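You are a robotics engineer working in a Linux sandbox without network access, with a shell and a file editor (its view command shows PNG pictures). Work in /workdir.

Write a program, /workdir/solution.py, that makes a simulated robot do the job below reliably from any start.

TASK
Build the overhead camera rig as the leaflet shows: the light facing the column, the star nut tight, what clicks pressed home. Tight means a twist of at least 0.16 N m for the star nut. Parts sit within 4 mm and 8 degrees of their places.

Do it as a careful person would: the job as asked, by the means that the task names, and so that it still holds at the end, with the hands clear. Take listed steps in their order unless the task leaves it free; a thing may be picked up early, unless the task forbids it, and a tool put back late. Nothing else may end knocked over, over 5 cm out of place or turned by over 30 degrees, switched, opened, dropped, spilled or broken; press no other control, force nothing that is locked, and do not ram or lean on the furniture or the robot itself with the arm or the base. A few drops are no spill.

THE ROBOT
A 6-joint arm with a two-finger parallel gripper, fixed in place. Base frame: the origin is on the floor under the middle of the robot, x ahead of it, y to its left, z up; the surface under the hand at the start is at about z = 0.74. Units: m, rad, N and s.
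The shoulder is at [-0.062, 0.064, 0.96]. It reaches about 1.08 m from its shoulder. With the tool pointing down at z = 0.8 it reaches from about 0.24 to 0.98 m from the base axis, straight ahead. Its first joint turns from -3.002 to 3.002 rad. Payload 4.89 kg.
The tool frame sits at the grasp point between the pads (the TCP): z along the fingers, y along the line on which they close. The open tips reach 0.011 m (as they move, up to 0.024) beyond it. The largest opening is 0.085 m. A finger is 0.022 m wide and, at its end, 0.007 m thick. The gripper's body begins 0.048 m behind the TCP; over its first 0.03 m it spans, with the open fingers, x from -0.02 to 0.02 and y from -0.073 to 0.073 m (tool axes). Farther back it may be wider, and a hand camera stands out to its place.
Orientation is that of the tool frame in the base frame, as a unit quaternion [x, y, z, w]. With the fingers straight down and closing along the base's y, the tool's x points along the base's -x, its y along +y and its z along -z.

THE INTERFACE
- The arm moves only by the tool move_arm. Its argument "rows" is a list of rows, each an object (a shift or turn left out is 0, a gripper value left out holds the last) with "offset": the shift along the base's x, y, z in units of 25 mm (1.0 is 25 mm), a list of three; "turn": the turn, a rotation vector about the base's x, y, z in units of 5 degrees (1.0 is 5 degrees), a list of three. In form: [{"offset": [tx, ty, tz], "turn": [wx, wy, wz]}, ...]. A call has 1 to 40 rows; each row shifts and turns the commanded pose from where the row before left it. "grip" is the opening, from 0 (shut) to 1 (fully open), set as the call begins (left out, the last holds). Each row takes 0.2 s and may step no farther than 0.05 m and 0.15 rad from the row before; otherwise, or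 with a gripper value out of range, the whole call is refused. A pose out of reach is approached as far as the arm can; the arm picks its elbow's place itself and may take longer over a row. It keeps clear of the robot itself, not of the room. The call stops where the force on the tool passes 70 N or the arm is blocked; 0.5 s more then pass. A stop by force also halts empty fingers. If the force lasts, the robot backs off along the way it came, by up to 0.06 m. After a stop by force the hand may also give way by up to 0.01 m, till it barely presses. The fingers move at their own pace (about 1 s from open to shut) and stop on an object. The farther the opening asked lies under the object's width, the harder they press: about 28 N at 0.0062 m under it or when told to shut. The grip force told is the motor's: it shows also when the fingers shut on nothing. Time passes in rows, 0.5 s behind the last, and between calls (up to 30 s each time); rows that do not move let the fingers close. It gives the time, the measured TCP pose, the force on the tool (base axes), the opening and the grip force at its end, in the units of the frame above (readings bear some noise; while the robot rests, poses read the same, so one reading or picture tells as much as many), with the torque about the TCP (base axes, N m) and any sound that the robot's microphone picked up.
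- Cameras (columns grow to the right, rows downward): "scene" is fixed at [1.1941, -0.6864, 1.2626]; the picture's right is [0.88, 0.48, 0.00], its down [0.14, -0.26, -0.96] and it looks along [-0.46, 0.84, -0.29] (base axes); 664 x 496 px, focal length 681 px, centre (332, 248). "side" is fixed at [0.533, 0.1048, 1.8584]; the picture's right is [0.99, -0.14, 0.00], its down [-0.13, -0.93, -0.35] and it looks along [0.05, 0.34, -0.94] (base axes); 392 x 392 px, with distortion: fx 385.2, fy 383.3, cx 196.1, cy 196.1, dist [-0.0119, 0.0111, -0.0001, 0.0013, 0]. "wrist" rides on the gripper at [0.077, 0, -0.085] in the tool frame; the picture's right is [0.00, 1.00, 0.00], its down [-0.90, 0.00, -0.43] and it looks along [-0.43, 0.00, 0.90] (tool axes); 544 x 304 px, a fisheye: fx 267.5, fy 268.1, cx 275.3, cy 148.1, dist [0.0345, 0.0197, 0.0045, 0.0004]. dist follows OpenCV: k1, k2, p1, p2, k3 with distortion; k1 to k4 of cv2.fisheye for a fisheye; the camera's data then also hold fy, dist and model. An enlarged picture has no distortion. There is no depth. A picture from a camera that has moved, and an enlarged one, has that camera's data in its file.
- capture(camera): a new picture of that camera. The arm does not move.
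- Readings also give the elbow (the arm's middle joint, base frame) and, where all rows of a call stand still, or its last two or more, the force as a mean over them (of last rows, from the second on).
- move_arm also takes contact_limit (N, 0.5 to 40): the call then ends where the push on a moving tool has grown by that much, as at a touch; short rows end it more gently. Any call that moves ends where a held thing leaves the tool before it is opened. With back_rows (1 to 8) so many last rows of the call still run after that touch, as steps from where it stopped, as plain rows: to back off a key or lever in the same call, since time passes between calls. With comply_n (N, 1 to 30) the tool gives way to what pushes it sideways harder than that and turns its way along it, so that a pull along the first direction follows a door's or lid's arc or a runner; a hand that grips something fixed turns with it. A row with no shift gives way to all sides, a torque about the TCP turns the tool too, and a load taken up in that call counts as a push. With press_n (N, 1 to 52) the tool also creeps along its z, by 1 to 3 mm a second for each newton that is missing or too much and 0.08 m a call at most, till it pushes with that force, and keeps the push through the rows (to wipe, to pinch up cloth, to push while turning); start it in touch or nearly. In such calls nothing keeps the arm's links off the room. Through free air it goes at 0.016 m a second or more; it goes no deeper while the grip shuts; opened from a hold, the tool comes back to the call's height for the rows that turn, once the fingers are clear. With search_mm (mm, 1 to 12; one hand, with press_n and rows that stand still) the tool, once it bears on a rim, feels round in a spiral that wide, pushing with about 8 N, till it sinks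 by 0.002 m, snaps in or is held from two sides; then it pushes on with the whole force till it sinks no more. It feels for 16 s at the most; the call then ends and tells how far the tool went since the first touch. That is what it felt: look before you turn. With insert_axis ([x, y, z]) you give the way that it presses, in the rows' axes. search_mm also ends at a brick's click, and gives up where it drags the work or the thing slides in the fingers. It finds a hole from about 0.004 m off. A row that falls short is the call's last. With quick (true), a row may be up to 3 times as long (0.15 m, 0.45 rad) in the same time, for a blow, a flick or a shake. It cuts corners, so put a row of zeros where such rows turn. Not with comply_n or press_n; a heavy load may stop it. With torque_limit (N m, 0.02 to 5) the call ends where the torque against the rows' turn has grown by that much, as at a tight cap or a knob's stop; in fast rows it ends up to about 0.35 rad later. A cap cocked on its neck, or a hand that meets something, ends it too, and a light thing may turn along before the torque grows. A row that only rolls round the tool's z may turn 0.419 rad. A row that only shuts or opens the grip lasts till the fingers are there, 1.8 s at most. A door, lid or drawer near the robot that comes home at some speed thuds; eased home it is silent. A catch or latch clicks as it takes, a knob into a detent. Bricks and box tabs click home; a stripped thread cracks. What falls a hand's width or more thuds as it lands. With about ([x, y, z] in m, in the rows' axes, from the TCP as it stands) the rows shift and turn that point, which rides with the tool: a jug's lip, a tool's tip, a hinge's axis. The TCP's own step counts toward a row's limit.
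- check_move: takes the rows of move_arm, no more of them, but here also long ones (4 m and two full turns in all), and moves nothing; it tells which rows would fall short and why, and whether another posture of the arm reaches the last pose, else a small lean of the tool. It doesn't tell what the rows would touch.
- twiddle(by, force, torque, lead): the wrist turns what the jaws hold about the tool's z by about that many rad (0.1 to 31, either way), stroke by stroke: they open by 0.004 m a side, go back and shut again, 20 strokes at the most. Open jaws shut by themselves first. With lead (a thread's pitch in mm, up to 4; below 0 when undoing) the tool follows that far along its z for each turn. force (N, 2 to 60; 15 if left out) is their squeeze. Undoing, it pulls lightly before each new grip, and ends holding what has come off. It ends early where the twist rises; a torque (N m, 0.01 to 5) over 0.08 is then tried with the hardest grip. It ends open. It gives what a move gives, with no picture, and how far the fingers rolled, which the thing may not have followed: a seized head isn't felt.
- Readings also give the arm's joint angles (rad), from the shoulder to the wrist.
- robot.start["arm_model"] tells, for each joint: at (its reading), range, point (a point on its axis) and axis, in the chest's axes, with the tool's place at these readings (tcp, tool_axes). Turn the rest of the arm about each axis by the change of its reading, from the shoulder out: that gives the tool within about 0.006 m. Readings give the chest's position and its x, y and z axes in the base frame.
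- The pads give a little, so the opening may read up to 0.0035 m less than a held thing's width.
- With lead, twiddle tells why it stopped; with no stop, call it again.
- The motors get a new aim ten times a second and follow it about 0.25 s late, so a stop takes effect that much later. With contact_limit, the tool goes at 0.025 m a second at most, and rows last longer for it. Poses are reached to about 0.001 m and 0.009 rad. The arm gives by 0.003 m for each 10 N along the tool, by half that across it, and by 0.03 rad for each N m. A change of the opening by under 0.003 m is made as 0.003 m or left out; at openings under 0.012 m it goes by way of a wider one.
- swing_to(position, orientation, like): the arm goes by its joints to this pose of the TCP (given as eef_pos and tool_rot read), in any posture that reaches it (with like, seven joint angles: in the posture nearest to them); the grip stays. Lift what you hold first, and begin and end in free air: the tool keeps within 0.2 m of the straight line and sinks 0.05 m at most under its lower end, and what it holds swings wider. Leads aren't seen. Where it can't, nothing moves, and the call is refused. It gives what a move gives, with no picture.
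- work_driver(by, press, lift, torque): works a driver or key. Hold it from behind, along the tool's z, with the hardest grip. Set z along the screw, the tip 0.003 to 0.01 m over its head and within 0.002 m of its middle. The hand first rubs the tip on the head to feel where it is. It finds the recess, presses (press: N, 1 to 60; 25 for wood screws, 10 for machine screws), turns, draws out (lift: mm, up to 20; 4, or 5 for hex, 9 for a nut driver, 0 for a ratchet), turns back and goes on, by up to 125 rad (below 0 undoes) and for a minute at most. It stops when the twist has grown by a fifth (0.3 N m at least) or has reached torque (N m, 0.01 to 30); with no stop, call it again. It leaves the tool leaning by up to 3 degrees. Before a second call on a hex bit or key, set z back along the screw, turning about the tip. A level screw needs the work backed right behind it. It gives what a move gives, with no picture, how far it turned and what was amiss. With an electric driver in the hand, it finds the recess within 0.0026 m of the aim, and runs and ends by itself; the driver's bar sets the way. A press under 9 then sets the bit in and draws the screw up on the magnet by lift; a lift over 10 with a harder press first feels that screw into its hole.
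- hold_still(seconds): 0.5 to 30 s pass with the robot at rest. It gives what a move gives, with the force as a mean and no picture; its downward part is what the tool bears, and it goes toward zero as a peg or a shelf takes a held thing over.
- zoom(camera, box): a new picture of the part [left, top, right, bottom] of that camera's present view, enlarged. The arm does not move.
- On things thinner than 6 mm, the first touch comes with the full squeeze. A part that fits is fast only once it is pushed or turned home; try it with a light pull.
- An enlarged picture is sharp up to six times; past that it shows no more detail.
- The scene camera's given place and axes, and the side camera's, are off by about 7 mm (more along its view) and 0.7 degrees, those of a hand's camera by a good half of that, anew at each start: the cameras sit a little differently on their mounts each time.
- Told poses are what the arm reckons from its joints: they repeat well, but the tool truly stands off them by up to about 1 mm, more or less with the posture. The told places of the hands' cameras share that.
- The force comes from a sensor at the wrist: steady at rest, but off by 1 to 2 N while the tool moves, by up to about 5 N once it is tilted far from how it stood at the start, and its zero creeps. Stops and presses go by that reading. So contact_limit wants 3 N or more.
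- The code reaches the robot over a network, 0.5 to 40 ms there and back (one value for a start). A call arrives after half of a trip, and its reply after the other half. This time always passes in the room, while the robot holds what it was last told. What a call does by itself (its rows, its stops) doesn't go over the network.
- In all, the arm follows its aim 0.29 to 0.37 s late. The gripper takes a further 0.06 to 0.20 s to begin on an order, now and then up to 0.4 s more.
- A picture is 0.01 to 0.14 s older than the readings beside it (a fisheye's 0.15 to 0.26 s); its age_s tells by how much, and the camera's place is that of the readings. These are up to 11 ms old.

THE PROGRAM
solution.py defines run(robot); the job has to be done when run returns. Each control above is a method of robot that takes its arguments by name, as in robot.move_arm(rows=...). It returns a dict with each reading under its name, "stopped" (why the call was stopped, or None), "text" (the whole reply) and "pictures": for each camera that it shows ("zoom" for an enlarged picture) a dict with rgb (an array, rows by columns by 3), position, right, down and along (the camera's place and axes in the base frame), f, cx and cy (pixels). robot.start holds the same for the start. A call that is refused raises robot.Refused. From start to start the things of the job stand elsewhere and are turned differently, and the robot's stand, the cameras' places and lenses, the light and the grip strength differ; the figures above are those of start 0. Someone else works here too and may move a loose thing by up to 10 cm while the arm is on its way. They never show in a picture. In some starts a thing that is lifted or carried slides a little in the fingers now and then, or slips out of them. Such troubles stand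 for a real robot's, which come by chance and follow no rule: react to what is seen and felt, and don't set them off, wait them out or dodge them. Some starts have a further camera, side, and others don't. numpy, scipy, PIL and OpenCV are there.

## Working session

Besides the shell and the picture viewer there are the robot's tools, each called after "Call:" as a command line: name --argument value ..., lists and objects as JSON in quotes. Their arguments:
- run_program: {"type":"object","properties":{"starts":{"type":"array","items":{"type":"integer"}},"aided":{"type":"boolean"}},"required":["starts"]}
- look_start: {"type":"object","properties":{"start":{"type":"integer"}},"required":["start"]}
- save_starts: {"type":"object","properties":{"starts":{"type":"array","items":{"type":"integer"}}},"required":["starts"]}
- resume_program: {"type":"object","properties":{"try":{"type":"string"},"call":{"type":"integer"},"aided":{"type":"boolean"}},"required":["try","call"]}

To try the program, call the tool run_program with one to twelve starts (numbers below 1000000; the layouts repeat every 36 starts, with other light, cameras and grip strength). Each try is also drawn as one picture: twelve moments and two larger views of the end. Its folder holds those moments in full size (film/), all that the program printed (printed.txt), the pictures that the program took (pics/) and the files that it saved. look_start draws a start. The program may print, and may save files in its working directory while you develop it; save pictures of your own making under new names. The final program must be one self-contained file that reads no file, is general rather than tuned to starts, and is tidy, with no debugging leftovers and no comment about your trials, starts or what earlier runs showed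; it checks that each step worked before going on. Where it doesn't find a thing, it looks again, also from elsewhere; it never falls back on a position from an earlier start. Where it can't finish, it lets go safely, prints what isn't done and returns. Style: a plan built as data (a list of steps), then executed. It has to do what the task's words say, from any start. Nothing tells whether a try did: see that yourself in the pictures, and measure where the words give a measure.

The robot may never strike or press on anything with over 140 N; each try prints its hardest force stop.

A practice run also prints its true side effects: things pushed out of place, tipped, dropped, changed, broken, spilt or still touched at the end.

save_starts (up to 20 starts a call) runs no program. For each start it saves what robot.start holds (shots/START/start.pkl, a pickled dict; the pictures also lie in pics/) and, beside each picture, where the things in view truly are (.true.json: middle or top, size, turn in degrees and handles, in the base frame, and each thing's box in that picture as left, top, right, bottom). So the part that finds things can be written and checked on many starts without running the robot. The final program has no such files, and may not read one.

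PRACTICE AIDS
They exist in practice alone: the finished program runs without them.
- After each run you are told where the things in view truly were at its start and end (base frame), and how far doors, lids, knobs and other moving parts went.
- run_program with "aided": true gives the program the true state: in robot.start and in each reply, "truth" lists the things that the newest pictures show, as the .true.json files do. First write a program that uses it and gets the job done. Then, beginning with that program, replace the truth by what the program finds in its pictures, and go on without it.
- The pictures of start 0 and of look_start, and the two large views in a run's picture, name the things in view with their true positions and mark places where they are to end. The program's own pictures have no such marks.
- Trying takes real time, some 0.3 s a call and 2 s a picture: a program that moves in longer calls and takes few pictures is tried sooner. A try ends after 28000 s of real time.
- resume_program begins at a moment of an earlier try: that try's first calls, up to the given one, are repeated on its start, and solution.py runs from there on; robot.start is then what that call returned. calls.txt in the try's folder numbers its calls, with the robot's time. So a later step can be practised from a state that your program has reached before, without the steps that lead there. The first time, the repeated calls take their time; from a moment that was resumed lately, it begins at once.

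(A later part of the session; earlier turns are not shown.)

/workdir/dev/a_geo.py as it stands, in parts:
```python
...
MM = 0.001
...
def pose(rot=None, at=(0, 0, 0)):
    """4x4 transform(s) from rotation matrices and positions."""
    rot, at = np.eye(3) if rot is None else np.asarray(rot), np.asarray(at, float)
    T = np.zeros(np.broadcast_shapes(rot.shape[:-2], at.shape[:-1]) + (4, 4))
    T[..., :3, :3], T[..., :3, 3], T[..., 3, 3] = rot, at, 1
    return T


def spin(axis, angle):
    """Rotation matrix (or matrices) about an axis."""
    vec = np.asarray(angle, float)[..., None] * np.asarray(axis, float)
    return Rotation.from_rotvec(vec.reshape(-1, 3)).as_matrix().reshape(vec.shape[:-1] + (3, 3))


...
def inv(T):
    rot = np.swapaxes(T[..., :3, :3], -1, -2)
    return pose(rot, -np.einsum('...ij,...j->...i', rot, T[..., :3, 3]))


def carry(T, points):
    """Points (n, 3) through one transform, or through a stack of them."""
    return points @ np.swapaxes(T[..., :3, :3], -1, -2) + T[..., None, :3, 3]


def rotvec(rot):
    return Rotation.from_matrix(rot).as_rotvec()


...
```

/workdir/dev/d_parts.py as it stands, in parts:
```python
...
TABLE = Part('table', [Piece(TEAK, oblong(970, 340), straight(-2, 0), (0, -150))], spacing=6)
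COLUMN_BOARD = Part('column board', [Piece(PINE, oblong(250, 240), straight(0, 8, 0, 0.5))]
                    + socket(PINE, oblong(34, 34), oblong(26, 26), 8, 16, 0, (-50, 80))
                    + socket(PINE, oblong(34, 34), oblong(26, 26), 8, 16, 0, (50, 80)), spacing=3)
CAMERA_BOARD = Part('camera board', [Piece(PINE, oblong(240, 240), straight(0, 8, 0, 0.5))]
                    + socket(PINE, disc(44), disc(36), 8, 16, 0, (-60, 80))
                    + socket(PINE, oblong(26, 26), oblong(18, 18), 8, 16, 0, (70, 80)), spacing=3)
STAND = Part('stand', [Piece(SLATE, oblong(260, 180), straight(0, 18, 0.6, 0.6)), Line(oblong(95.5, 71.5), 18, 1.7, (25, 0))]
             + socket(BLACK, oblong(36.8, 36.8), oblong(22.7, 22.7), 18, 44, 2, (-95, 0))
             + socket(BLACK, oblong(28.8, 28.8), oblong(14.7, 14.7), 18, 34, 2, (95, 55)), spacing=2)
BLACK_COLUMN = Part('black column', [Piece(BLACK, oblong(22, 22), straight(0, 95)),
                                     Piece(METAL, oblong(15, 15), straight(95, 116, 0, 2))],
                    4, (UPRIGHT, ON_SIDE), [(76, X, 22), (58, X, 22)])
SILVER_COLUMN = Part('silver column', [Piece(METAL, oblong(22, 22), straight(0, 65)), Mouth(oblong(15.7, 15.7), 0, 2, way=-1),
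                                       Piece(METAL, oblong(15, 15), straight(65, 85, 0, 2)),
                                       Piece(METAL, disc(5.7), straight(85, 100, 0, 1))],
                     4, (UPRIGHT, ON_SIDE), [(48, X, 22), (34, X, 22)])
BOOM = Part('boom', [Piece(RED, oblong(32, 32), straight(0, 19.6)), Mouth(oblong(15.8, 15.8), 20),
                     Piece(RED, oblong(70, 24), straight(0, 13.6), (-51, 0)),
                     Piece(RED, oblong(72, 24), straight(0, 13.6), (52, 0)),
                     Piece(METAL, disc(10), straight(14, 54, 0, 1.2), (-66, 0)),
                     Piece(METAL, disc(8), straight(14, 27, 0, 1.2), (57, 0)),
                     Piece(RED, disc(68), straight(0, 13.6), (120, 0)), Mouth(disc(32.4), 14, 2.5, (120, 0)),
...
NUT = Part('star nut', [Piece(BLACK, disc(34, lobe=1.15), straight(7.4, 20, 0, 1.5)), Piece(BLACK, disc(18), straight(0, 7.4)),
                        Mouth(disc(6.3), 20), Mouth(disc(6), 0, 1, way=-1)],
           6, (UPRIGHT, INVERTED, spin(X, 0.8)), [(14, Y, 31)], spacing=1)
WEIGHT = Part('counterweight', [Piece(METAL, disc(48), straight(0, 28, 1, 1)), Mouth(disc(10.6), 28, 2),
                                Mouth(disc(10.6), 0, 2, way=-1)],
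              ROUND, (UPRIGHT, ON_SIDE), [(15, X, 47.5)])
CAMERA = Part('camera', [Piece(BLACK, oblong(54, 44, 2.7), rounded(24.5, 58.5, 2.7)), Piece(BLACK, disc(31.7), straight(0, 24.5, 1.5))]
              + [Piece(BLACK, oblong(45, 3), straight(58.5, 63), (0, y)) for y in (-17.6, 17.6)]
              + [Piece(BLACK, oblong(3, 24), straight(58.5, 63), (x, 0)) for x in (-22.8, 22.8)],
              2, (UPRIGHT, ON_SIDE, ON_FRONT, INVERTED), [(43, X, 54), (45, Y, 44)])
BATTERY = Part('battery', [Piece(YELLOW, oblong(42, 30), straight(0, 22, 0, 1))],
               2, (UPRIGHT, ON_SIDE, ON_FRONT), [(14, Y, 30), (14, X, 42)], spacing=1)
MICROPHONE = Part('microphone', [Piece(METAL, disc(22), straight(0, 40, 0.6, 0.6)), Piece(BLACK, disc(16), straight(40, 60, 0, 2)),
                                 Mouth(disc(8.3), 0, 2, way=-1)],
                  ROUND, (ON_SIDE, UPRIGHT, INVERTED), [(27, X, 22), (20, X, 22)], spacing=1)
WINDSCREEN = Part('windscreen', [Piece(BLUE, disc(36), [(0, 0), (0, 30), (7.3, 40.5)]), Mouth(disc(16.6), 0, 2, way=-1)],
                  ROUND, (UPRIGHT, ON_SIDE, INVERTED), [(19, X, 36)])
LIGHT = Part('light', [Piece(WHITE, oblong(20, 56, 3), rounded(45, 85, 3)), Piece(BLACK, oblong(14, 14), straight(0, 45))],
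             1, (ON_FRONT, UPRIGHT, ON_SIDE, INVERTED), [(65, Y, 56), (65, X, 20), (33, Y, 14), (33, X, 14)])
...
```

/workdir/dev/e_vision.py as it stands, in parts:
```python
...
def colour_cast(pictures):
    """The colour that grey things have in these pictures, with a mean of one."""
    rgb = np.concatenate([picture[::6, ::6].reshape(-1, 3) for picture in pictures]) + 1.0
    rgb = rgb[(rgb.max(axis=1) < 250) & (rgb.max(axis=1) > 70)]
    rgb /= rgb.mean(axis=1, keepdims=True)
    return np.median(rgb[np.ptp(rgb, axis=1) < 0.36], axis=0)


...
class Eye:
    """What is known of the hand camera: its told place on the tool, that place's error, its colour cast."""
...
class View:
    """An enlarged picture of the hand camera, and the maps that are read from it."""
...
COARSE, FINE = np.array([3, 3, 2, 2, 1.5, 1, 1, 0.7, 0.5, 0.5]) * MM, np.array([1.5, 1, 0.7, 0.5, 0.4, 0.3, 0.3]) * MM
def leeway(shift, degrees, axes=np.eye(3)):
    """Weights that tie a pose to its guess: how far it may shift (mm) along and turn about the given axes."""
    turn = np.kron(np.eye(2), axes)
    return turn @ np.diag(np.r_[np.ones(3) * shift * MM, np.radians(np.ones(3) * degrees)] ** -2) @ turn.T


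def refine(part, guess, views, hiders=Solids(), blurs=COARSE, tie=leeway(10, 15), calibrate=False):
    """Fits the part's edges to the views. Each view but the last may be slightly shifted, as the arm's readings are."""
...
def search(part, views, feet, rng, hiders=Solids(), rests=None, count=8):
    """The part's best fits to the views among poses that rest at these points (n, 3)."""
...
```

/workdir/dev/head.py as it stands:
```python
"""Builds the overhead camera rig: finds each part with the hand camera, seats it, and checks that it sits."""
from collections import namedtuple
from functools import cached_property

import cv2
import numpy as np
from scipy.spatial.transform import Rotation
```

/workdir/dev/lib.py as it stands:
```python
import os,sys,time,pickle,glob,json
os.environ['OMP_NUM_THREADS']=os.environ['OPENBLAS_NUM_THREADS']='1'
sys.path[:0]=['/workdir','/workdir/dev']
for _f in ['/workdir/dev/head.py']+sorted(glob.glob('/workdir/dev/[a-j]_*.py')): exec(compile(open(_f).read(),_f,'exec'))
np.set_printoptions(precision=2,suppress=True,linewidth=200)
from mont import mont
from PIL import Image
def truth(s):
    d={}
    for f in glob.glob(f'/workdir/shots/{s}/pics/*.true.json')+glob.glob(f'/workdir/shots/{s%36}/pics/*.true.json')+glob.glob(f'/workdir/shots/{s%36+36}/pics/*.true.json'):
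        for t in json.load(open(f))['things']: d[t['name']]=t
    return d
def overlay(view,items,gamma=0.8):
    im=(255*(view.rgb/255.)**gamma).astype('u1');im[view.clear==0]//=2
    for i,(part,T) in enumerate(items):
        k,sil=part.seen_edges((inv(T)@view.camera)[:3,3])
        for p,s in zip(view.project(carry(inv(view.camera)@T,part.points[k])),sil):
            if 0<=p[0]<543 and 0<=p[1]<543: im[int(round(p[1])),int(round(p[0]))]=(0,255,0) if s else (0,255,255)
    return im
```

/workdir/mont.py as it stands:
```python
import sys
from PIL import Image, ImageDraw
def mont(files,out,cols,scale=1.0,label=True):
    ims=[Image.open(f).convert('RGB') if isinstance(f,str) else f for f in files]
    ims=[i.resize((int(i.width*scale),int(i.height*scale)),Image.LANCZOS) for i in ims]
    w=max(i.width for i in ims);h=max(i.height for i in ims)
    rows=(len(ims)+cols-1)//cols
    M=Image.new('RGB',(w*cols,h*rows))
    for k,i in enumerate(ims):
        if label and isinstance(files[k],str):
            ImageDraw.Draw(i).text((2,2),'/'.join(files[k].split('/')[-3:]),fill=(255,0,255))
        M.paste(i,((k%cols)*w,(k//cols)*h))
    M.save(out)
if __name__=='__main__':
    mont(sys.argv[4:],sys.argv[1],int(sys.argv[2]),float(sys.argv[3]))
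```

Call:
run_program --starts '[1,2,3,5,7,48,13,14,15,16,17,18]' --aided true

```text
start 1: the program ran to its end; ended at 44 s after 37 calls; force stops 0; side effects: none; picture: runs/010_start1/film.png
truly, at the start (base frame, m): slate stand middle [0.686, 0.507, 0.762], turned -50.0 degrees; red boom middle [0.523, 0.852, 0.771], turned -50.0 degrees; counterweight middle [0.406, 0.599, 0.762], turned 92.0 degrees; small camera middle [0.938, 0.429, 0.762], turned -48.0 degrees; black column middle [0.449, 0.799, 0.806], turned -35.0 degrees; silver column middle [0.53, 0.741, 0.798], turned -35.0 degrees; star nut middle [0.605, 0.391, 0.75], turned -150.0 degrees; battery pack middle [0.886, 0.308, 0.759], turned 51.0 degrees; microphone middle [0.777, 0.182, 0.755], turned -135.0 degrees; foam windscreen middle [0.763, 0.293, 0.768], turned 59.0 degrees; video light middle [0.956, 0.227, 0.758], turned -29.0 degrees
truly, at the end (base frame, m): slate stand middle [0.686, 0.507, 0.762], turned -50.0 degrees; red boom middle [0.523, 0.852, 0.771], turned -50.0 degrees; counterweight middle [0.406, 0.599, 0.762], turned 92.0 degrees; small camera middle [0.938, 0.429, 0.762], turned -48.0 degrees; black column middle [0.449, 0.799, 0.806], turned -35.0 degrees; silver column middle [0.53, 0.741, 0.798], turned -35.0 degrees; star nut middle [0.605, 0.391, 0.75], turned -150.0 degrees; battery pack middle [0.886, 0.308, 0.759], turned 51.0 degrees; microphone middle [0.777, 0.182, 0.755], turned -135.0 degrees; foam windscreen middle [0.763, 0.293, 0.768], turned 59.0 degrees; video light middle [0.956, 0.227, 0.758], turned -29.0 degrees; leaflet middle [0.77, 0.609, 1.05], turned -45.0 degrees; column board middle [0.443, 0.705, 0.748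], turned -35.0 degrees; camera board middle [0.86, 0.291, 0.748], turned -45.0 degrees
table 0.5130859891896742

start 2: the program ran to its end; ended at 39 s after 36 calls; force stops 0; side effects: none; picture: runs/010_start2/film.png
truly, at the start (base frame, m): slate stand middle [0.536, 0.476, 0.762], turned -40.0 degrees; red boom middle [0.197, 0.728, 0.775], turned 151.0 degrees; counterweight middle [0.389, 0.745, 0.762], turned 13.0 degrees; small camera middle [0.631, 0.178, 0.779], turned -34.0 degrees; black column middle [0.339, 0.758, 0.806], turned -45.0 degrees; silver column middle [0.409, 0.687, 0.798], turned -45.0 degrees; star nut middle [0.314, 0.825, 0.758], turned -30.0 degrees; battery pack middle [0.691, 0.255, 0.759], turned -43.0 degrees; microphone middle [0.481, 0.29, 0.751], turned -62.0 degrees; foam windscreen middle [0.824, 0.067, 0.758], turned -97.0 degrees; video light middle [0.861, 0.22, 0.759], turned 44.0 degrees; leaflet middle [0.628, 0.538, 1.05], turned -45.0 degrees; column board middle [0.317, 0.666, 0.748], turned -45.0 degrees; camera board middle [0.717, 0.198, 0.748], turned -46.0 degrees
truly, at the end (base frame, m): slate stand middle [0.536, 0.476, 0.762], turned -40.0 degrees; red boom middle [0.197, 0.728, 0.775], turned 151.0 degrees; counterweight middle [0.389, 0.745, 0.762], turned 13.0 degrees; small camera middle [0.631, 0.178, 0.779], turned -34.0 degrees; black column middle [0.339, 0.758, 0.806], turned -45.0 degrees; silver column middle [0.409, 0.687, 0.798], turned -45.0 degrees; star nut middle [0.314, 0.825, 0.758], turned -30.0 degrees; battery pack middle [0.691, 0.255, 0.759], turned -43.0 degrees; microphone middle [0.481, 0.29, 0.751], turned -62.0 degrees; foam windscreen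 middle [0.824, 0.067, 0.758], turned -97.0 degrees; video light middle [0.861, 0.22, 0.759], turned 44.0 degrees; leaflet middle [0.628, 0.538, 1.05], turned -45.0 degrees; column board middle [0.317, 0.666, 0.748], turned -45.0 degrees
table 0.4800546623119621

start 3: the program ran to its end; ended at 41 s after 36 calls; force stops 0; side effects: none; picture: runs/010_start3/film.png
truly, at the start (base frame, m): slate stand middle [0.571, 0.489, 0.762], turned -41.0 degrees; red boom middle [0.231, 0.67, 0.775], turned -39.0 degrees; counterweight middle [0.394, 0.634, 0.762], turned -26.0 degrees; small camera middle [0.97, 0.172, 0.762], turned -135.0 degrees; black column middle [0.372, 0.769, 0.806], turned -47.0 degrees; silver column middle [0.44, 0.696, 0.798], turned -47.0 degrees; star nut middle [0.327, 0.791, 0.758], turned 71.0 degrees; battery pack middle [0.516, 0.334, 0.751], turned 129.0 degrees; microphone middle [0.735, 0.173, 0.759], turned 76.0 degrees; foam windscreen middle [0.851, 0.384, 0.76], turned 111.0 degrees; video light middle [0.651, 0.287, 0.758], turned 57.0 degrees; camera board middle [0.761, 0.246, 0.748], turned -45.0 degrees; leaflet middle [0.664, 0.573, 1.05], turned -45.0 degrees
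truly, at the end (base frame, m): slate stand middle [0.571, 0.489, 0.762], turned -41.0 degrees; red boom middle [0.231, 0.67, 0.775], turned -39.0 degrees; counterweight middle [0.394, 0.634, 0.762], turned -26.0 degrees; small camera middle [0.97, 0.172, 0.762], turned -135.0 degrees; black column middle [0.372, 0.769, 0.806], turned -47.0 degrees; silver column middle [0.44, 0.696, 0.798], turned -47.0 degrees; star nut middle [0.327, 0.791, 0.758], turned 71.0 degrees; battery pack middle [0.516, 0.334, 0.751], turned 129.0 degrees; microphone middle [0.735, 0.173, 0.759], turned 76.0 degrees; foam windscreen middle [0.851, 0.384, 0.76], turned 111.0 degrees; video light middle [0.651, 0.287, 0.758], turned 57.0 degrees; leaflet middle [0.664, 0.573, 1.05], turned -45.0 degrees; camera board middle [0.761, 0.246, 0.748], turned -45.0 degrees; column board middle [0.347, 0.678, 0.748], turned -47.0 degrees
table 0.18082881775904056

start 5: the program ran to its end; ended at 39 s after 36 calls; force stops 0; side effects: none; picture: runs/010_start5/film.png
truly, at the start (base frame, m): slate stand middle [0.583, 0.422, 0.762], turned 51.0 degrees; red boom middle [0.34, 0.555, 0.775], turned -43.0 degrees; counterweight middle [0.355, 0.678, 0.762], turned -1.0 degrees; small camera middle [0.715, 0.199, 0.779], turned 147.0 degrees; black column middle [0.412, 0.706, 0.806], turned -43.0 degrees; silver column middle [0.486, 0.638, 0.798], turned -43.0 degrees; star nut middle [0.514, 0.691, 0.75], turned 15.0 degrees; battery pack middle [0.897, 0.144, 0.759], turned 143.0 degrees; microphone middle [0.8, 0.099, 0.759], turned 174.0 degrees; foam windscreen middle [0.719, 0.298, 0.76], turned 25.0 degrees; video light middle [0.916, 0.242, 0.758],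 turned 165.0 degrees
truly, at the end (base frame, m): slate stand middle [0.583, 0.422, 0.762], turned 51.0 degrees; red boom middle [0.34, 0.555, 0.775], turned -43.0 degrees; counterweight middle [0.355, 0.678, 0.762], turned -1.0 degrees; small camera middle [0.715, 0.199, 0.779], turned 147.0 degrees; black column middle [0.412, 0.706, 0.806], turned -43.0 degrees; silver column middle [0.486, 0.638, 0.798], turned -43.0 degrees; star nut middle [0.514, 0.691, 0.75], turned 15.0 degrees; battery pack middle [0.897, 0.144, 0.759], turned 143.0 degrees; microphone middle [0.8, 0.099, 0.759], turned 174.0 degrees; foam windscreen middle [0.719, 0.298, 0.76], turned 25.0 degrees; video light middle [0.916, 0.242, 0.758], turned 165.0 degrees; leaflet middle [0.734, 0.503, 1.05], turned -45.0 degrees; column board middle [0.395, 0.614, 0.748], turned -43.0 degrees; camera board middle [0.86, 0.188, 0.748], turned -50.0 degrees
table 0.5583107678168262

start 7: the program ran to its end; ended at 39 s after 36 calls; force stops 0; side effects: none; picture: runs/010_start7/film.png
truly, at the start (base frame, m): slate stand middle [0.534, 0.553, 0.762], turned -127.0 degrees; red boom middle [0.184, 0.871, 0.772], turned -128.0 degrees; counterweight middle [0.454, 0.693, 0.754], turned -169.0 degrees; small camera middle [0.857, 0.194, 0.762], turned -16.0 degrees; black column middle [0.319, 0.872, 0.806], turned -45.0 degrees; silver column middle [0.39, 0.801, 0.798], turned -45.0 degrees; star nut middle [0.414, 0.865, 0.75], turned 123.0 degrees; battery pack middle [0.735, 0.371, 0.759], turned -39.0 degrees; microphone middle [0.674, 0.309, 0.759], turned -97.0 degrees; foam windscreen middle [0.899, 0.305, 0.76], turned 107.0 degrees; video light middle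 [0.756, 0.323, 0.758], turned 161.0 degrees; wooden post middle [0.768, -0.128, 0.768], turned -45.0 degrees; dome nut middle [0.814, -0.082, 0.758], turned -45.0 degrees; lemon oil bottle middle [0.874, -0.022, 0.806], turned -45.0 degrees; chilli oil bottle middle [0.934, 0.038, 0.806], turned -45.0 degrees; wooden post middle [0.824, -0.185, 0.768], turned -45.0 degrees
truly, at the end (base frame, m): slate stand middle [0.534, 0.553, 0.762], turned -127.0 degrees; red boom middle [0.184, 0.871, 0.772], turned -128.0 degrees; counterweight middle [0.454, 0.693, 0.754], turned -169.0 degrees; small camera middle [0.857, 0.194, 0.762], turned -16.0 degrees; black column middle [0.319, 0.872, 0.806], turned -45.0 degrees; silver column middle [0.39, 0.801, 0.798], turned -45.0 degrees; star nut middle [0.414, 0.865, 0.75], turned 123.0 degrees; battery pack middle [0.735, 0.371, 0.759], turned -39.0 degrees; microphone middle [0.674, 0.309, 0.759], turned -97.0 degrees; foam windscreen middle [0.899, 0.305, 0.76], turned 107.0 degrees; video light middle [0.756, 0.323, 0.758], turned 161.0 degrees; leaflet middle [0.628, 0.679, 1.05], turned -45.0 degrees; column board middle [0.298, 0.78, 0.748], turned -45.0 degrees; camera board middle [0.731, 0.369, 0.748], turned -45.0 degrees
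table 0.5300745525466944

start 48: the program ran to its end; ended at 46 s after 43 calls; force stops 0; side effects: none; picture: runs/010_start48/film.png
truly, at the start (base frame, m): slate stand middle [0.351, -0.512, 0.762], turned -130.0 degrees; red boom middle [0.476, -0.205, 0.775], turned -135.0 degrees; counterweight middle [0.693, -0.308, 0.754], turned -3.0 degrees; small camera middle [0.122, -0.618, 0.779], turned 87.0 degrees; black column middle [0.624, -0.283, 0.806], turned -135.0 degrees; silver column middle [0.554, -0.354, 0.798], turned -135.0 degrees; star nut middle [0.633, -0.394, 0.75], turned 59.0 degrees; battery pack middle [0.016, -0.669, 0.759], turned 26.0 degrees; microphone middle [0.139, -0.835, 0.759], turned 67.0 degrees; foam windscreen middle [0.025, -0.81, 0.768], turned 148.0 degrees; video light middle [0.107, -0.772, 0.758], turned 158.0 degrees; camera board middle [0.097, -0.735, 0.748], turned -136.0 degrees; lemon oil bottle middle [-0.27, -0.838, 0.806], turned -135.0 degrees; chilli oil bottle middle [-0.209, -0.898, 0.806], turned -135.0 degrees
truly, at the end (base frame, m): slate stand middle [0.351, -0.512, 0.762], turned -130.0 degrees; red boom middle [0.476, -0.205, 0.775], turned -135.0 degrees; counterweight middle [0.693, -0.308, 0.754], turned -3.0 degrees; small camera middle [0.122, -0.618, 0.779], turned 87.0 degrees; black column middle [0.624, -0.283, 0.806], turned -135.0 degrees; silver column middle [0.554, -0.354, 0.798], turned -135.0 degrees; star nut middle [0.633, -0.394, 0.75], turned 59.0 degrees; battery pack middle [0.016, -0.669, 0.759], turned 26.0 degrees; microphone middle [0.139, -0.835, 0.759], turned 67.0 degrees; foam windscreen middle [0.025, -0.81, 0.768], turned 148.0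 degrees; video light middle [0.107, -0.772, 0.758], turned 158.0 degrees; leaflet middle [0.432, -0.593, 1.05], turned -135.0 degrees; column board middle [0.533, -0.262, 0.748], turned -135.0 degrees; camera board middle [0.097, -0.735, 0.748], turned -136.0 degrees
refused it found no way there; nothing moved [-2.    0.17  1.65  1.82  1.57 -2.  ] [-2.01  0.17  1.67  2.3   1.42 -2.15] [-0.064 -0.657  1.107]
refused it found no way there; nothing moved [-2.    0.17  1.65  1.82  1.57 -2.  ] [-2.01  0.17  1.67  2.3   1.42 -2.15] [-0.064 -0.657  1.107]
refused it found no way there; nothing moved [-2.    0.17  1.65  1.82  1.57 -2.  ] [-2.01  0.17  1.67  2.3   1.42 -2.15] [-0.064 -0.657  1.107]
table 0.4435950979474226

start 13: the program ran to its end; ended at 42 s after 37 calls; force stops 0; side effects: none; picture: runs/010_start13/film.png
truly, at the start (base frame, m): slate stand middle [0.607, 0.371, 0.762], turned 126.0 degrees; red boom middle [0.323, 0.544, 0.775], turned -55.0 degrees; counterweight middle [0.44, 0.572, 0.762], turned 157.0 degrees; small camera middle [1.019, 0.117, 0.771], turned 46.0 degrees; black column middle [0.427, 0.689, 0.806], turned -44.0 degrees; silver column middle [0.498, 0.619, 0.798], turned -44.0 degrees; star nut middle [0.489, 0.719, 0.75], turned -164.0 degrees; battery pack middle [0.876, 0.236, 0.759], turned -97.0 degrees; microphone middle [0.717, 0.172, 0.759], turned 140.0 degrees; foam windscreen middle [0.835, 0.171, 0.768], turned 16.0 degrees; video light middle [0.729, 0.225, 0.758], turned -151.0 degrees; gas cartridge middle [-0.042, 0.689, 0.774], turned -45.0 degrees; gas knob middle [-0.159, 0.572, 0.75], turned -45.0 degrees; cartridge rest middle [-0.04, 0.692, 0.748], turned -45.0 degrees
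truly, at the end (base frame, m): slate stand middle [0.607, 0.371, 0.762], turned 126.0 degrees; red boom middle [0.323, 0.544, 0.775], turned -55.0 degrees; counterweight middle [0.44, 0.572, 0.762], turned 157.0 degrees; small camera middle [1.019, 0.117, 0.771], turned 46.0 degrees; black column middle [0.427, 0.689, 0.806], turned -44.0 degrees; silver column middle [0.498, 0.619, 0.798], turned -44.0 degrees; star nut middle [0.489, 0.719, 0.75], turned -164.0 degrees; battery pack middle [0.876, 0.236, 0.759], turned -97.0 degrees; microphone middle [0.717, 0.172, 0.759], turned 140.0 degrees; foam windscreen middle [0.835, 0.171, 0.768], turned 16.0 degrees; video light middle [0.729, 0.225, 0.758], turned -151.0 degrees; leaflet middle [0.735, 0.503, 1.05], turned -45.0 degrees; column board middle [0.407, 0.597, 0.748], turned -44.0 degrees; camera board middle [0.817, 0.177, 0.748], turned -42.0 degrees
table 0.5341776230317242

start 14: the program ran to its end; ended at 39 s after 36 calls; force stops 0; side effects: none; picture: runs/010_start14/film.png
truly, at the start (base frame, m): slate stand middle [0.593, 0.491, 0.762], turned -47.0 degrees; red boom middle [0.323, 0.875, 0.772], turned 31.0 degrees; counterweight middle [0.518, 0.67, 0.761], turned 88.0 degrees; small camera middle [0.742, 0.57, 0.771], turned -11.0 degrees; black column middle [0.437, 0.84, 0.806], turned -49.0 degrees; silver column middle [0.503, 0.765, 0.798], turned -49.0 degrees; star nut middle [0.372, 0.63, 0.758], turned -131.0 degrees; battery pack middle [0.94, 0.369, 0.759], turned -24.0 degrees; microphone middle [0.803, 0.205, 0.759], turned 6.0 degrees; foam windscreen middle [0.826, 0.37, 0.768], turned 167.0 degrees; video light middle [0.915, 0.229, 0.755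], turned -45.0 degrees; gas cartridge middle [-0.042, 0.83, 0.774], turned -45.0 degrees; column board middle [0.41, 0.75, 0.748], turned -49.0 degrees
truly, at the end (base frame, m): slate stand middle [0.593, 0.491, 0.762], turned -47.0 degrees; red boom middle [0.323, 0.875, 0.772], turned 31.0 degrees; counterweight middle [0.518, 0.67, 0.761], turned 88.0 degrees; small camera middle [0.742, 0.57, 0.771], turned -11.0 degrees; black column middle [0.437, 0.84, 0.806], turned -49.0 degrees; silver column middle [0.503, 0.765, 0.798], turned -49.0 degrees; star nut middle [0.372, 0.63, 0.758], turned -131.0 degrees; battery pack middle [0.94, 0.369, 0.759], turned -24.0 degrees; microphone middle [0.803, 0.205, 0.759], turned 6.0 degrees; foam windscreen middle [0.826, 0.37, 0.768], turned 167.0 degrees; video light middle [0.915, 0.229, 0.755], turned -45.0 degrees; leaflet middle [0.735, 0.644, 1.05], turned -45.0 degrees; camera board middle [0.828, 0.318, 0.748], turned -45.0 degrees; column board middle [0.41, 0.75, 0.748], turned -49.0 degrees
table 0.42537290449061893

start 15: the program ran to its end; ended at 45 s after 38 calls; force stops 0; side effects: none; picture: runs/010_start15/film.png
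truly, at the start (base frame, m): slate stand middle [0.59, 0.499, 0.762], turned -39.0 degrees; red boom middle [0.268, 0.695, 0.775], turned -67.0 degrees; counterweight middle [0.411, 0.464, 0.754], turned -154.0 degrees; small camera middle [0.658, 0.331, 0.768], turned 51.0 degrees; black column middle [0.381, 0.783, 0.806], turned -44.0 degrees; silver column middle [0.453, 0.714, 0.798], turned -44.0 degrees; star nut middle [0.468, 0.399, 0.75], turned 113.0 degrees; battery pack middle [0.761, 0.101, 0.759], turned 24.0 degrees; microphone middle [0.526, 0.346, 0.751], turned 77.0 degrees; foam windscreen middle [0.825, 0.385, 0.76], turned 26.0 degrees; video light middle [0.964, 0.226, 0.753], turned -28.0 degrees; leaflet middle [0.664, 0.573, 1.05], turned -45.0 degrees; column board middle [0.361, 0.691, 0.748], turned -44.0 degrees
truly, at the end (base frame, m): slate stand middle [0.59, 0.499, 0.762], turned -39.0 degrees; red boom middle [0.268, 0.695, 0.775], turned -67.0 degrees; counterweight middle [0.411, 0.464, 0.754], turned -154.0 degrees; small camera middle [0.658, 0.331, 0.768], turned 51.0 degrees; black column middle [0.381, 0.783, 0.806], turned -44.0 degrees; silver column middle [0.453, 0.714, 0.798], turned -44.0 degrees; star nut middle [0.468, 0.399, 0.75], turned 113.0 degrees; battery pack middle [0.761, 0.101, 0.759], turned 24.0 degrees; microphone middle [0.526, 0.346, 0.751], turned 77.0 degrees; foam windscreen middle [0.825, 0.385, 0.76], turned 26.0 degrees; video light middle [0.964, 0.226, 0.753], turned -28.0 degrees; leaflet middle [0.664, 0.573, 1.05], turned -45.0 degrees; column board middle [0.361, 0.691, 0.748], turned -44.0 degrees; camera board middle [0.758, 0.222, 0.748], turned -43.0 degrees
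table 0.4782897638949135

start 16: the program ran to its end; ended at 36 s after 36 calls; force stops 0; side effects: none; picture: runs/010_start16/film.png
truly, at the start (base frame, m): slate stand middle [0.545, 0.444, 0.762], turned -45.0 degrees; red boom middle [0.239, 0.599, 0.775], turned -45.0 degrees; counterweight middle [0.365, 0.415, 0.754], turned 69.0 degrees; small camera middle [0.741, 0.269, 0.779], turned -32.0 degrees; black column middle [0.317, 0.747, 0.806], turned -45.0 degrees; silver column middle [0.387, 0.677, 0.798], turned -45.0 degrees; star nut middle [0.42, 0.72, 0.753], turned 5.0 degrees; battery pack middle [0.491, 0.294, 0.751], turned 117.0 degrees; microphone middle [0.797, 0.308, 0.759], turned 61.0 degrees; foam windscreen middle [0.845, 0.326, 0.76], turned -129.0 degrees; video light middle [0.854, 0.255, 0.758], turned 29.0 degrees; gas cartridge middle [-0.148, 0.724, 0.774], turned -45.0 degrees; gas knob middle [-0.265, 0.607, 0.75], turned -45.0 degrees; cartridge rest middle [-0.146, 0.727, 0.748], turned -45.0 degrees; column board middle [0.296, 0.655, 0.748], turned -45.0 degrees
truly, at the end (base frame, m): slate stand middle [0.545, 0.444, 0.762], turned -45.0 degrees; red boom middle [0.239, 0.599, 0.775], turned -45.0 degrees; counterweight middle [0.365, 0.415, 0.754], turned 69.0 degrees; small camera middle [0.741, 0.269, 0.779], turned -32.0 degrees; black column middle [0.317, 0.747, 0.806], turned -45.0 degrees; silver column middle [0.387, 0.677, 0.798], turned -45.0 degrees; star nut middle [0.42, 0.72, 0.753], turned 5.0 degrees; battery pack middle [0.491, 0.294, 0.751], turned 117.0 degrees; microphone middle [0.797, 0.308, 0.759], turned 61.0 degrees; foam windscreen middle [0.845, 0.326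, 0.76], turned -129.0 degrees; video light middle [0.854, 0.255, 0.758], turned 29.0 degrees; leaflet middle [0.628, 0.538, 1.05], turned -45.0 degrees; camera board middle [0.725, 0.211, 0.748], turned -45.0 degrees; column board middle [0.296, 0.655, 0.748], turned -45.0 degrees
table 0.468112406021001

start 17: the program ran to its end; ended at 40 s after 37 calls; force stops 0; side effects: none; picture: runs/010_start17/film.png
truly, at the start (base frame, m): slate stand middle [0.319, -0.482, 0.762], turned 99.0 degrees; red boom middle [0.484, -0.176, 0.775], turned -116.0 degrees; counterweight middle [0.688, -0.323, 0.754], turned 29.0 degrees; small camera middle [0.17, -0.839, 0.771], turned -61.0 degrees; black column middle [0.627, -0.276, 0.806], turned -137.0 degrees; silver column middle [0.554, -0.344, 0.798], turned -137.0 degrees; star nut middle [0.582, -0.238, 0.758], turned 146.0 degrees; battery pack middle [0.084, -0.648, 0.759], turned 12.0 degrees; microphone middle [0.153, -0.783, 0.759], turned -3.0 degrees; foam windscreen middle [0.004, -0.688, 0.768], turned -80.0 degrees; video light middle [0.084, -0.859, 0.758], turned -76.0 degrees; camera board middle [0.105, -0.69, 0.748], turned -135.0 degrees; leaflet middle [0.432, -0.593, 1.05], turned -135.0 degrees
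truly, at the end (base frame, m): slate stand middle [0.319, -0.482, 0.762], turned 99.0 degrees; red boom middle [0.484, -0.176, 0.775], turned -116.0 degrees; counterweight middle [0.688, -0.323, 0.754], turned 29.0 degrees; small camera middle [0.17, -0.839, 0.771], turned -61.0 degrees; black column middle [0.627, -0.276, 0.806], turned -137.0 degrees; silver column middle [0.554, -0.344, 0.798], turned -137.0 degrees; star nut middle [0.582, -0.238, 0.758], turned 146.0 degrees; battery pack middle [0.084, -0.648, 0.759], turned 12.0 degrees; microphone middle [0.153, -0.783, 0.759], turned -3.0 degrees; foam windscreen middle [0.004, -0.688, 0.768], turned -80.0 degrees; video light middle [0.084, -0.859, 0.758], turned -76.0 degrees; leaflet middle [0.432, -0.593, 1.05], turned -135.0 degrees; column board middle [0.536, -0.251, 0.748], turned -137.0 degrees; camera board middle [0.105, -0.69, 0.748], turned -135.0 degrees
table 0.4747790248176983

start 18: the program ran to its end; ended at 38 s after 37 calls; force stops 0; side effects: none; picture: runs/010_start18/film.png
truly, at the start (base frame, m): slate stand middle [0.566, 0.517, 0.762], turned 25.0 degrees; red boom middle [0.272, 0.656, 0.775], turned -42.0 degrees; counterweight middle [0.382, 0.888, 0.759], turned -159.0 degrees; small camera middle [0.896, 0.142, 0.762], turned 37.0 degrees; black column middle [0.39, 0.801, 0.806], turned -45.0 degrees; silver column middle [0.46, 0.73, 0.798], turned -45.0 degrees; star nut middle [0.367, 0.73, 0.758], turned -30.0 degrees; battery pack middle [0.748, 0.404, 0.759], turned -175.0 degrees; microphone middle [0.922, 0.306, 0.759], turned 54.0 degrees; foam windscreen middle [0.925, 0.208, 0.76], turned 39.0 degrees; video light middle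 [0.82, 0.371, 0.79], turned 27.0 degrees; column board middle [0.368, 0.709, 0.748], turned -45.0 degrees; gas cartridge middle [-0.078, 0.795, 0.774], turned -45.0 degrees; cartridge rest middle [-0.075, 0.798, 0.748], turned -45.0 degrees
truly, at the end (base frame, m): slate stand middle [0.566, 0.517, 0.762], turned 25.0 degrees; red boom middle [0.272, 0.656, 0.775], turned -42.0 degrees; counterweight middle [0.382, 0.888, 0.759], turned -159.0 degrees; small camera middle [0.896, 0.142, 0.762], turned 37.0 degrees; black column middle [0.39, 0.801, 0.806], turned -45.0 degrees; silver column middle [0.46, 0.73, 0.798], turned -45.0 degrees; star nut middle [0.367, 0.73, 0.758], turned -30.0 degrees; battery pack middle [0.748, 0.404, 0.759], turned -175.0 degrees; microphone middle [0.922, 0.306, 0.759], turned 54.0 degrees; foam windscreen middle [0.925, 0.208, 0.76], turned 39.0 degrees; video light middle [0.82, 0.371, 0.79], turned 27.0 degrees; leaflet middle [0.699, 0.609, 1.05], turned -45.0 degrees; camera board middle [0.784, 0.298, 0.748], turned -50.0 degrees; column board middle [0.368, 0.709, 0.748], turned -45.0 degrees
table 0.32998705400450323
```

```bash
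cd /workdir && cat >> dev/lib.py <<'E'
NAMES={'slate stand':STAND,'column board':COLUMN_BOARD,'camera board':CAMERA_BOARD,'black column':BLACK_COLUMN,'silver column':SILVER_COLUMN,'red boom':BOOM,'star nut':NUT,'counterweight':WEIGHT,'small camera':CAMERA,'battery pack':BATTERY,'microphone':MICROPHONE,'foam windscreen':WINDSCREEN,'video light':LIGHT}
TRUE_NAME={v:k for k,v in NAMES.items()}
def grid(xs, ys, zs):
    return np.stack(np.meshgrid(xs, ys, zs), axis=-1).reshape(-1, 3)
def load_survey(d):
    D=pickle.load(open(d+'/log.pkl','rb'));st=D['start']
    eye=Eye(D['wrist'],pose(Rotation.from_quat(st['tool_rot']).as_matrix(),st['eef_pos']))
    V=[View(l['pic'],eye,l['width']) for l in D['log']];eye.cast=colour_cast([v.rgb for v in V[:D['n']]])
    T={t['name']:t for l in D['log'] for t in l['truth']}
    return eye,V[:D['n']],V[D['n']:],D['table'],T
def true_pose(part,t):
    R=spin(Z,np.radians(t['yaw']));return pose(R,np.array(t['centre'])-R@part.centre)
E
cat > dev/t2.py <<'E'
from lib import *
ims=[]
for d in sorted(glob.glob('runs/009*')+glob.glob('runs/010*')):
    eye,V,C,table,T=load_survey(d);t=time.time()
    feet=carry(table,grid(np.arange(-.3,.3,.008),np.arange(-.26,-.06,.008),[0]))
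    fs=search(STAND,V,feet,np.random.default_rng(0),count=3);t1=time.time()-t
    f=refine(STAND,fs[0].pose,C+V,blurs=np.array([4,3,3,2,2,1.5,1,1,.7])*MM,calibrate=True)
    f=refine(STAND,f.pose,C,blurs=FINE,calibrate=True)
    S=true_pose(STAND,T['slate stand'])
    tb=refine(TABLE,table,V,blurs=np.array([6,4,3,2])*MM,tie=leeway((30,30,1),(0.1,0.1,3)))
    print(d[9:],[round(x.quality,2) for x in fs],round(t1,1),round(f.quality,2),(f.pose[:3,3]-S[:3,3])/MM,np.degrees(rotvec(f.pose[:3,:3]@S[:3,:3].T)),eye.error[:3]/MM,np.degrees(eye.error[3:]),round(tb.quality,2),carry(inv(tb.pose),np.array([T['leaflet']['centre']]))[0,:2]/MM if 'leaflet' in T else '')
    pickle.dump((eye.error,f.pose,tb.pose),open(d+'/cal.pkl','wb'))
    if d[-2:] in('t0','t3','18'):
        ims+=[Image.fromarray(cv2.resize(overlay(V[i],[(STAND,f.pose),(TABLE,tb.pose),(COLUMN_BOARD,true_pose(COLUMN_BOARD,T['column board'])),(CAMERA_BOARD,true_pose(CAMERA_BOARD,T['camera board']))]),None,fx=1,fy=1)) for i in (1,5)]
mont(ims,'/tmp/m.png',3,1.1)
E
python3 dev/t2.py
```

```text
start0 [np.float64(0.54), np.float64(0.51), np.float64(0.38)] 1.5 0.74 [0.62 1.15 0.53] [-0.09 -0.01 -0.21] [-3.69 -2.72 10.29] [-0.13  0.13 -0.37] 0.51 [-1.14  3.57]
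start12 [np.float64(0.39), np.float64(0.29), np.float64(0.26)] 1.4 0.74 [ 0.16  0.35 -0.43] [ 0.08  0.02 -0.3 ] [-0.71 -5.93 -9.95] [-0.2  -0.3   0.15] 0.49 [2.25 2.5 ]
start1 [np.float64(0.6), np.float64(0.45), np.float64(0.41)] 1.5 0.75 [ 0.16 -1.39 -0.12] [-0.12  0.08  0.39] [ 0.88 -1.51 -0.87] [-0.27  0.18  0.08] 0.53 [-0.69  4.71]
start13 [np.float64(0.7), np.float64(0.48), np.float64(0.39)] 1.6 0.73 [-0.95 -1.18 -0.93] [-0.09  0.15 -0.23] [-1.83 -1.44  1.08] [-0.17  0.12  0.14] 0.55 [-0.08  4.96]
start14 [np.float64(0.61), np.float64(0.45), np.float64(0.35)] 1.5 0.45 [-1.34 -2.65 -5.78] [ 0.21  0.13 -0.35] [-0.9  -6.18  7.2 ] [ 0.05 -0.18  0.5 ] 0.39 [0.38 6.23]
start15 [np.float64(0.67), np.float64(0.48), np.float64(0.28)] 1.4 0.71 [ 0.05  0.98 -0.13] [-0.1   0.15 -0.35] [ 0.41 -3.88 -0.6 ] [-0.15  0.03  0.01] 0.49 [0.77 2.35]
start16 [np.float64(0.53), np.float64(0.35), np.float64(0.23)] 1.5 0.53 [-1.51  1.03  3.48] [-0.11  0.03  0.33] [ 1.79  0.35 -7.38] [ 0.1   0.49 -0.42] 0.43 [2.77 5.74]
start17 [np.float64(0.67), np.float64(0.45), np.float64(0.4)] 1.3 0.74 [ 0.12 -0.4  -0.52] [-0.02  0.09 -0.02] [-0.7  -5.82 -1.84] [-0.46 -0.18  0.01] 0.54 [-1.16  3.56]
start18 [np.float64(0.54), np.float64(0.45), np.float64(0.43)] 1.4 0.47 [-1.9   2.44 -0.5 ] [ 0.01  0.06 -0.21] [ 2.37 -0.15 10.  ] [ 0.06  0.1  -0.33] 0.52 [2.05 3.11]
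start2 [np.float64(0.67), np.float64(0.44), np.float64(0.42)] 1.3 0.7 [-1.21 -0.6   0.54] [-0.13  0.07  0.62] [-2.2  -0.6  -1.76] [-0.14 -0.26 -0.22] 0.5 [-2.91  5.69]
start3 [np.float64(0.66), np.float64(0.5), np.float64(0.45)] 1.4 0.75 [-0.77  0.84  0.91] [ 0.    0.16 -0.45] [ 0.24 -2.18  3.85] [-0.16 -0.27  0.02] 0.21 [10.07 11.24]
start48 [np.float64(0.54), np.float64(0.33), np.float64(0.3)] 1.4 0.7 [ 0.64 -0.57  0.48] [ 0.02  0.16 -0.26] [ 1.96 -2.21 -1.23] [ 0.14 -0.17  0.1 ] 0.51 [-0.82  1.34]
start5 [np.float64(0.62), np.float64(0.46), np.float64(0.35)] 1.5 0.73 [ 0.57  0.12 -0.41] [-0.01 -0.02 -0.35] [-0.96 -0.9   0.78] [-0.14  0.11  0.04] 0.58 [-1.01  2.55]
start7 [np.float64(0.61), np.float64(0.42), np.float64(0.38)] 1.4 0.74 [-0.82  0.18  0.13] [-0.03 -0.06 -0.41] [ 1.91 -0.27  2.4 ] [0.18 0.24 0.29] 0.52 [1.42 4.18]
```

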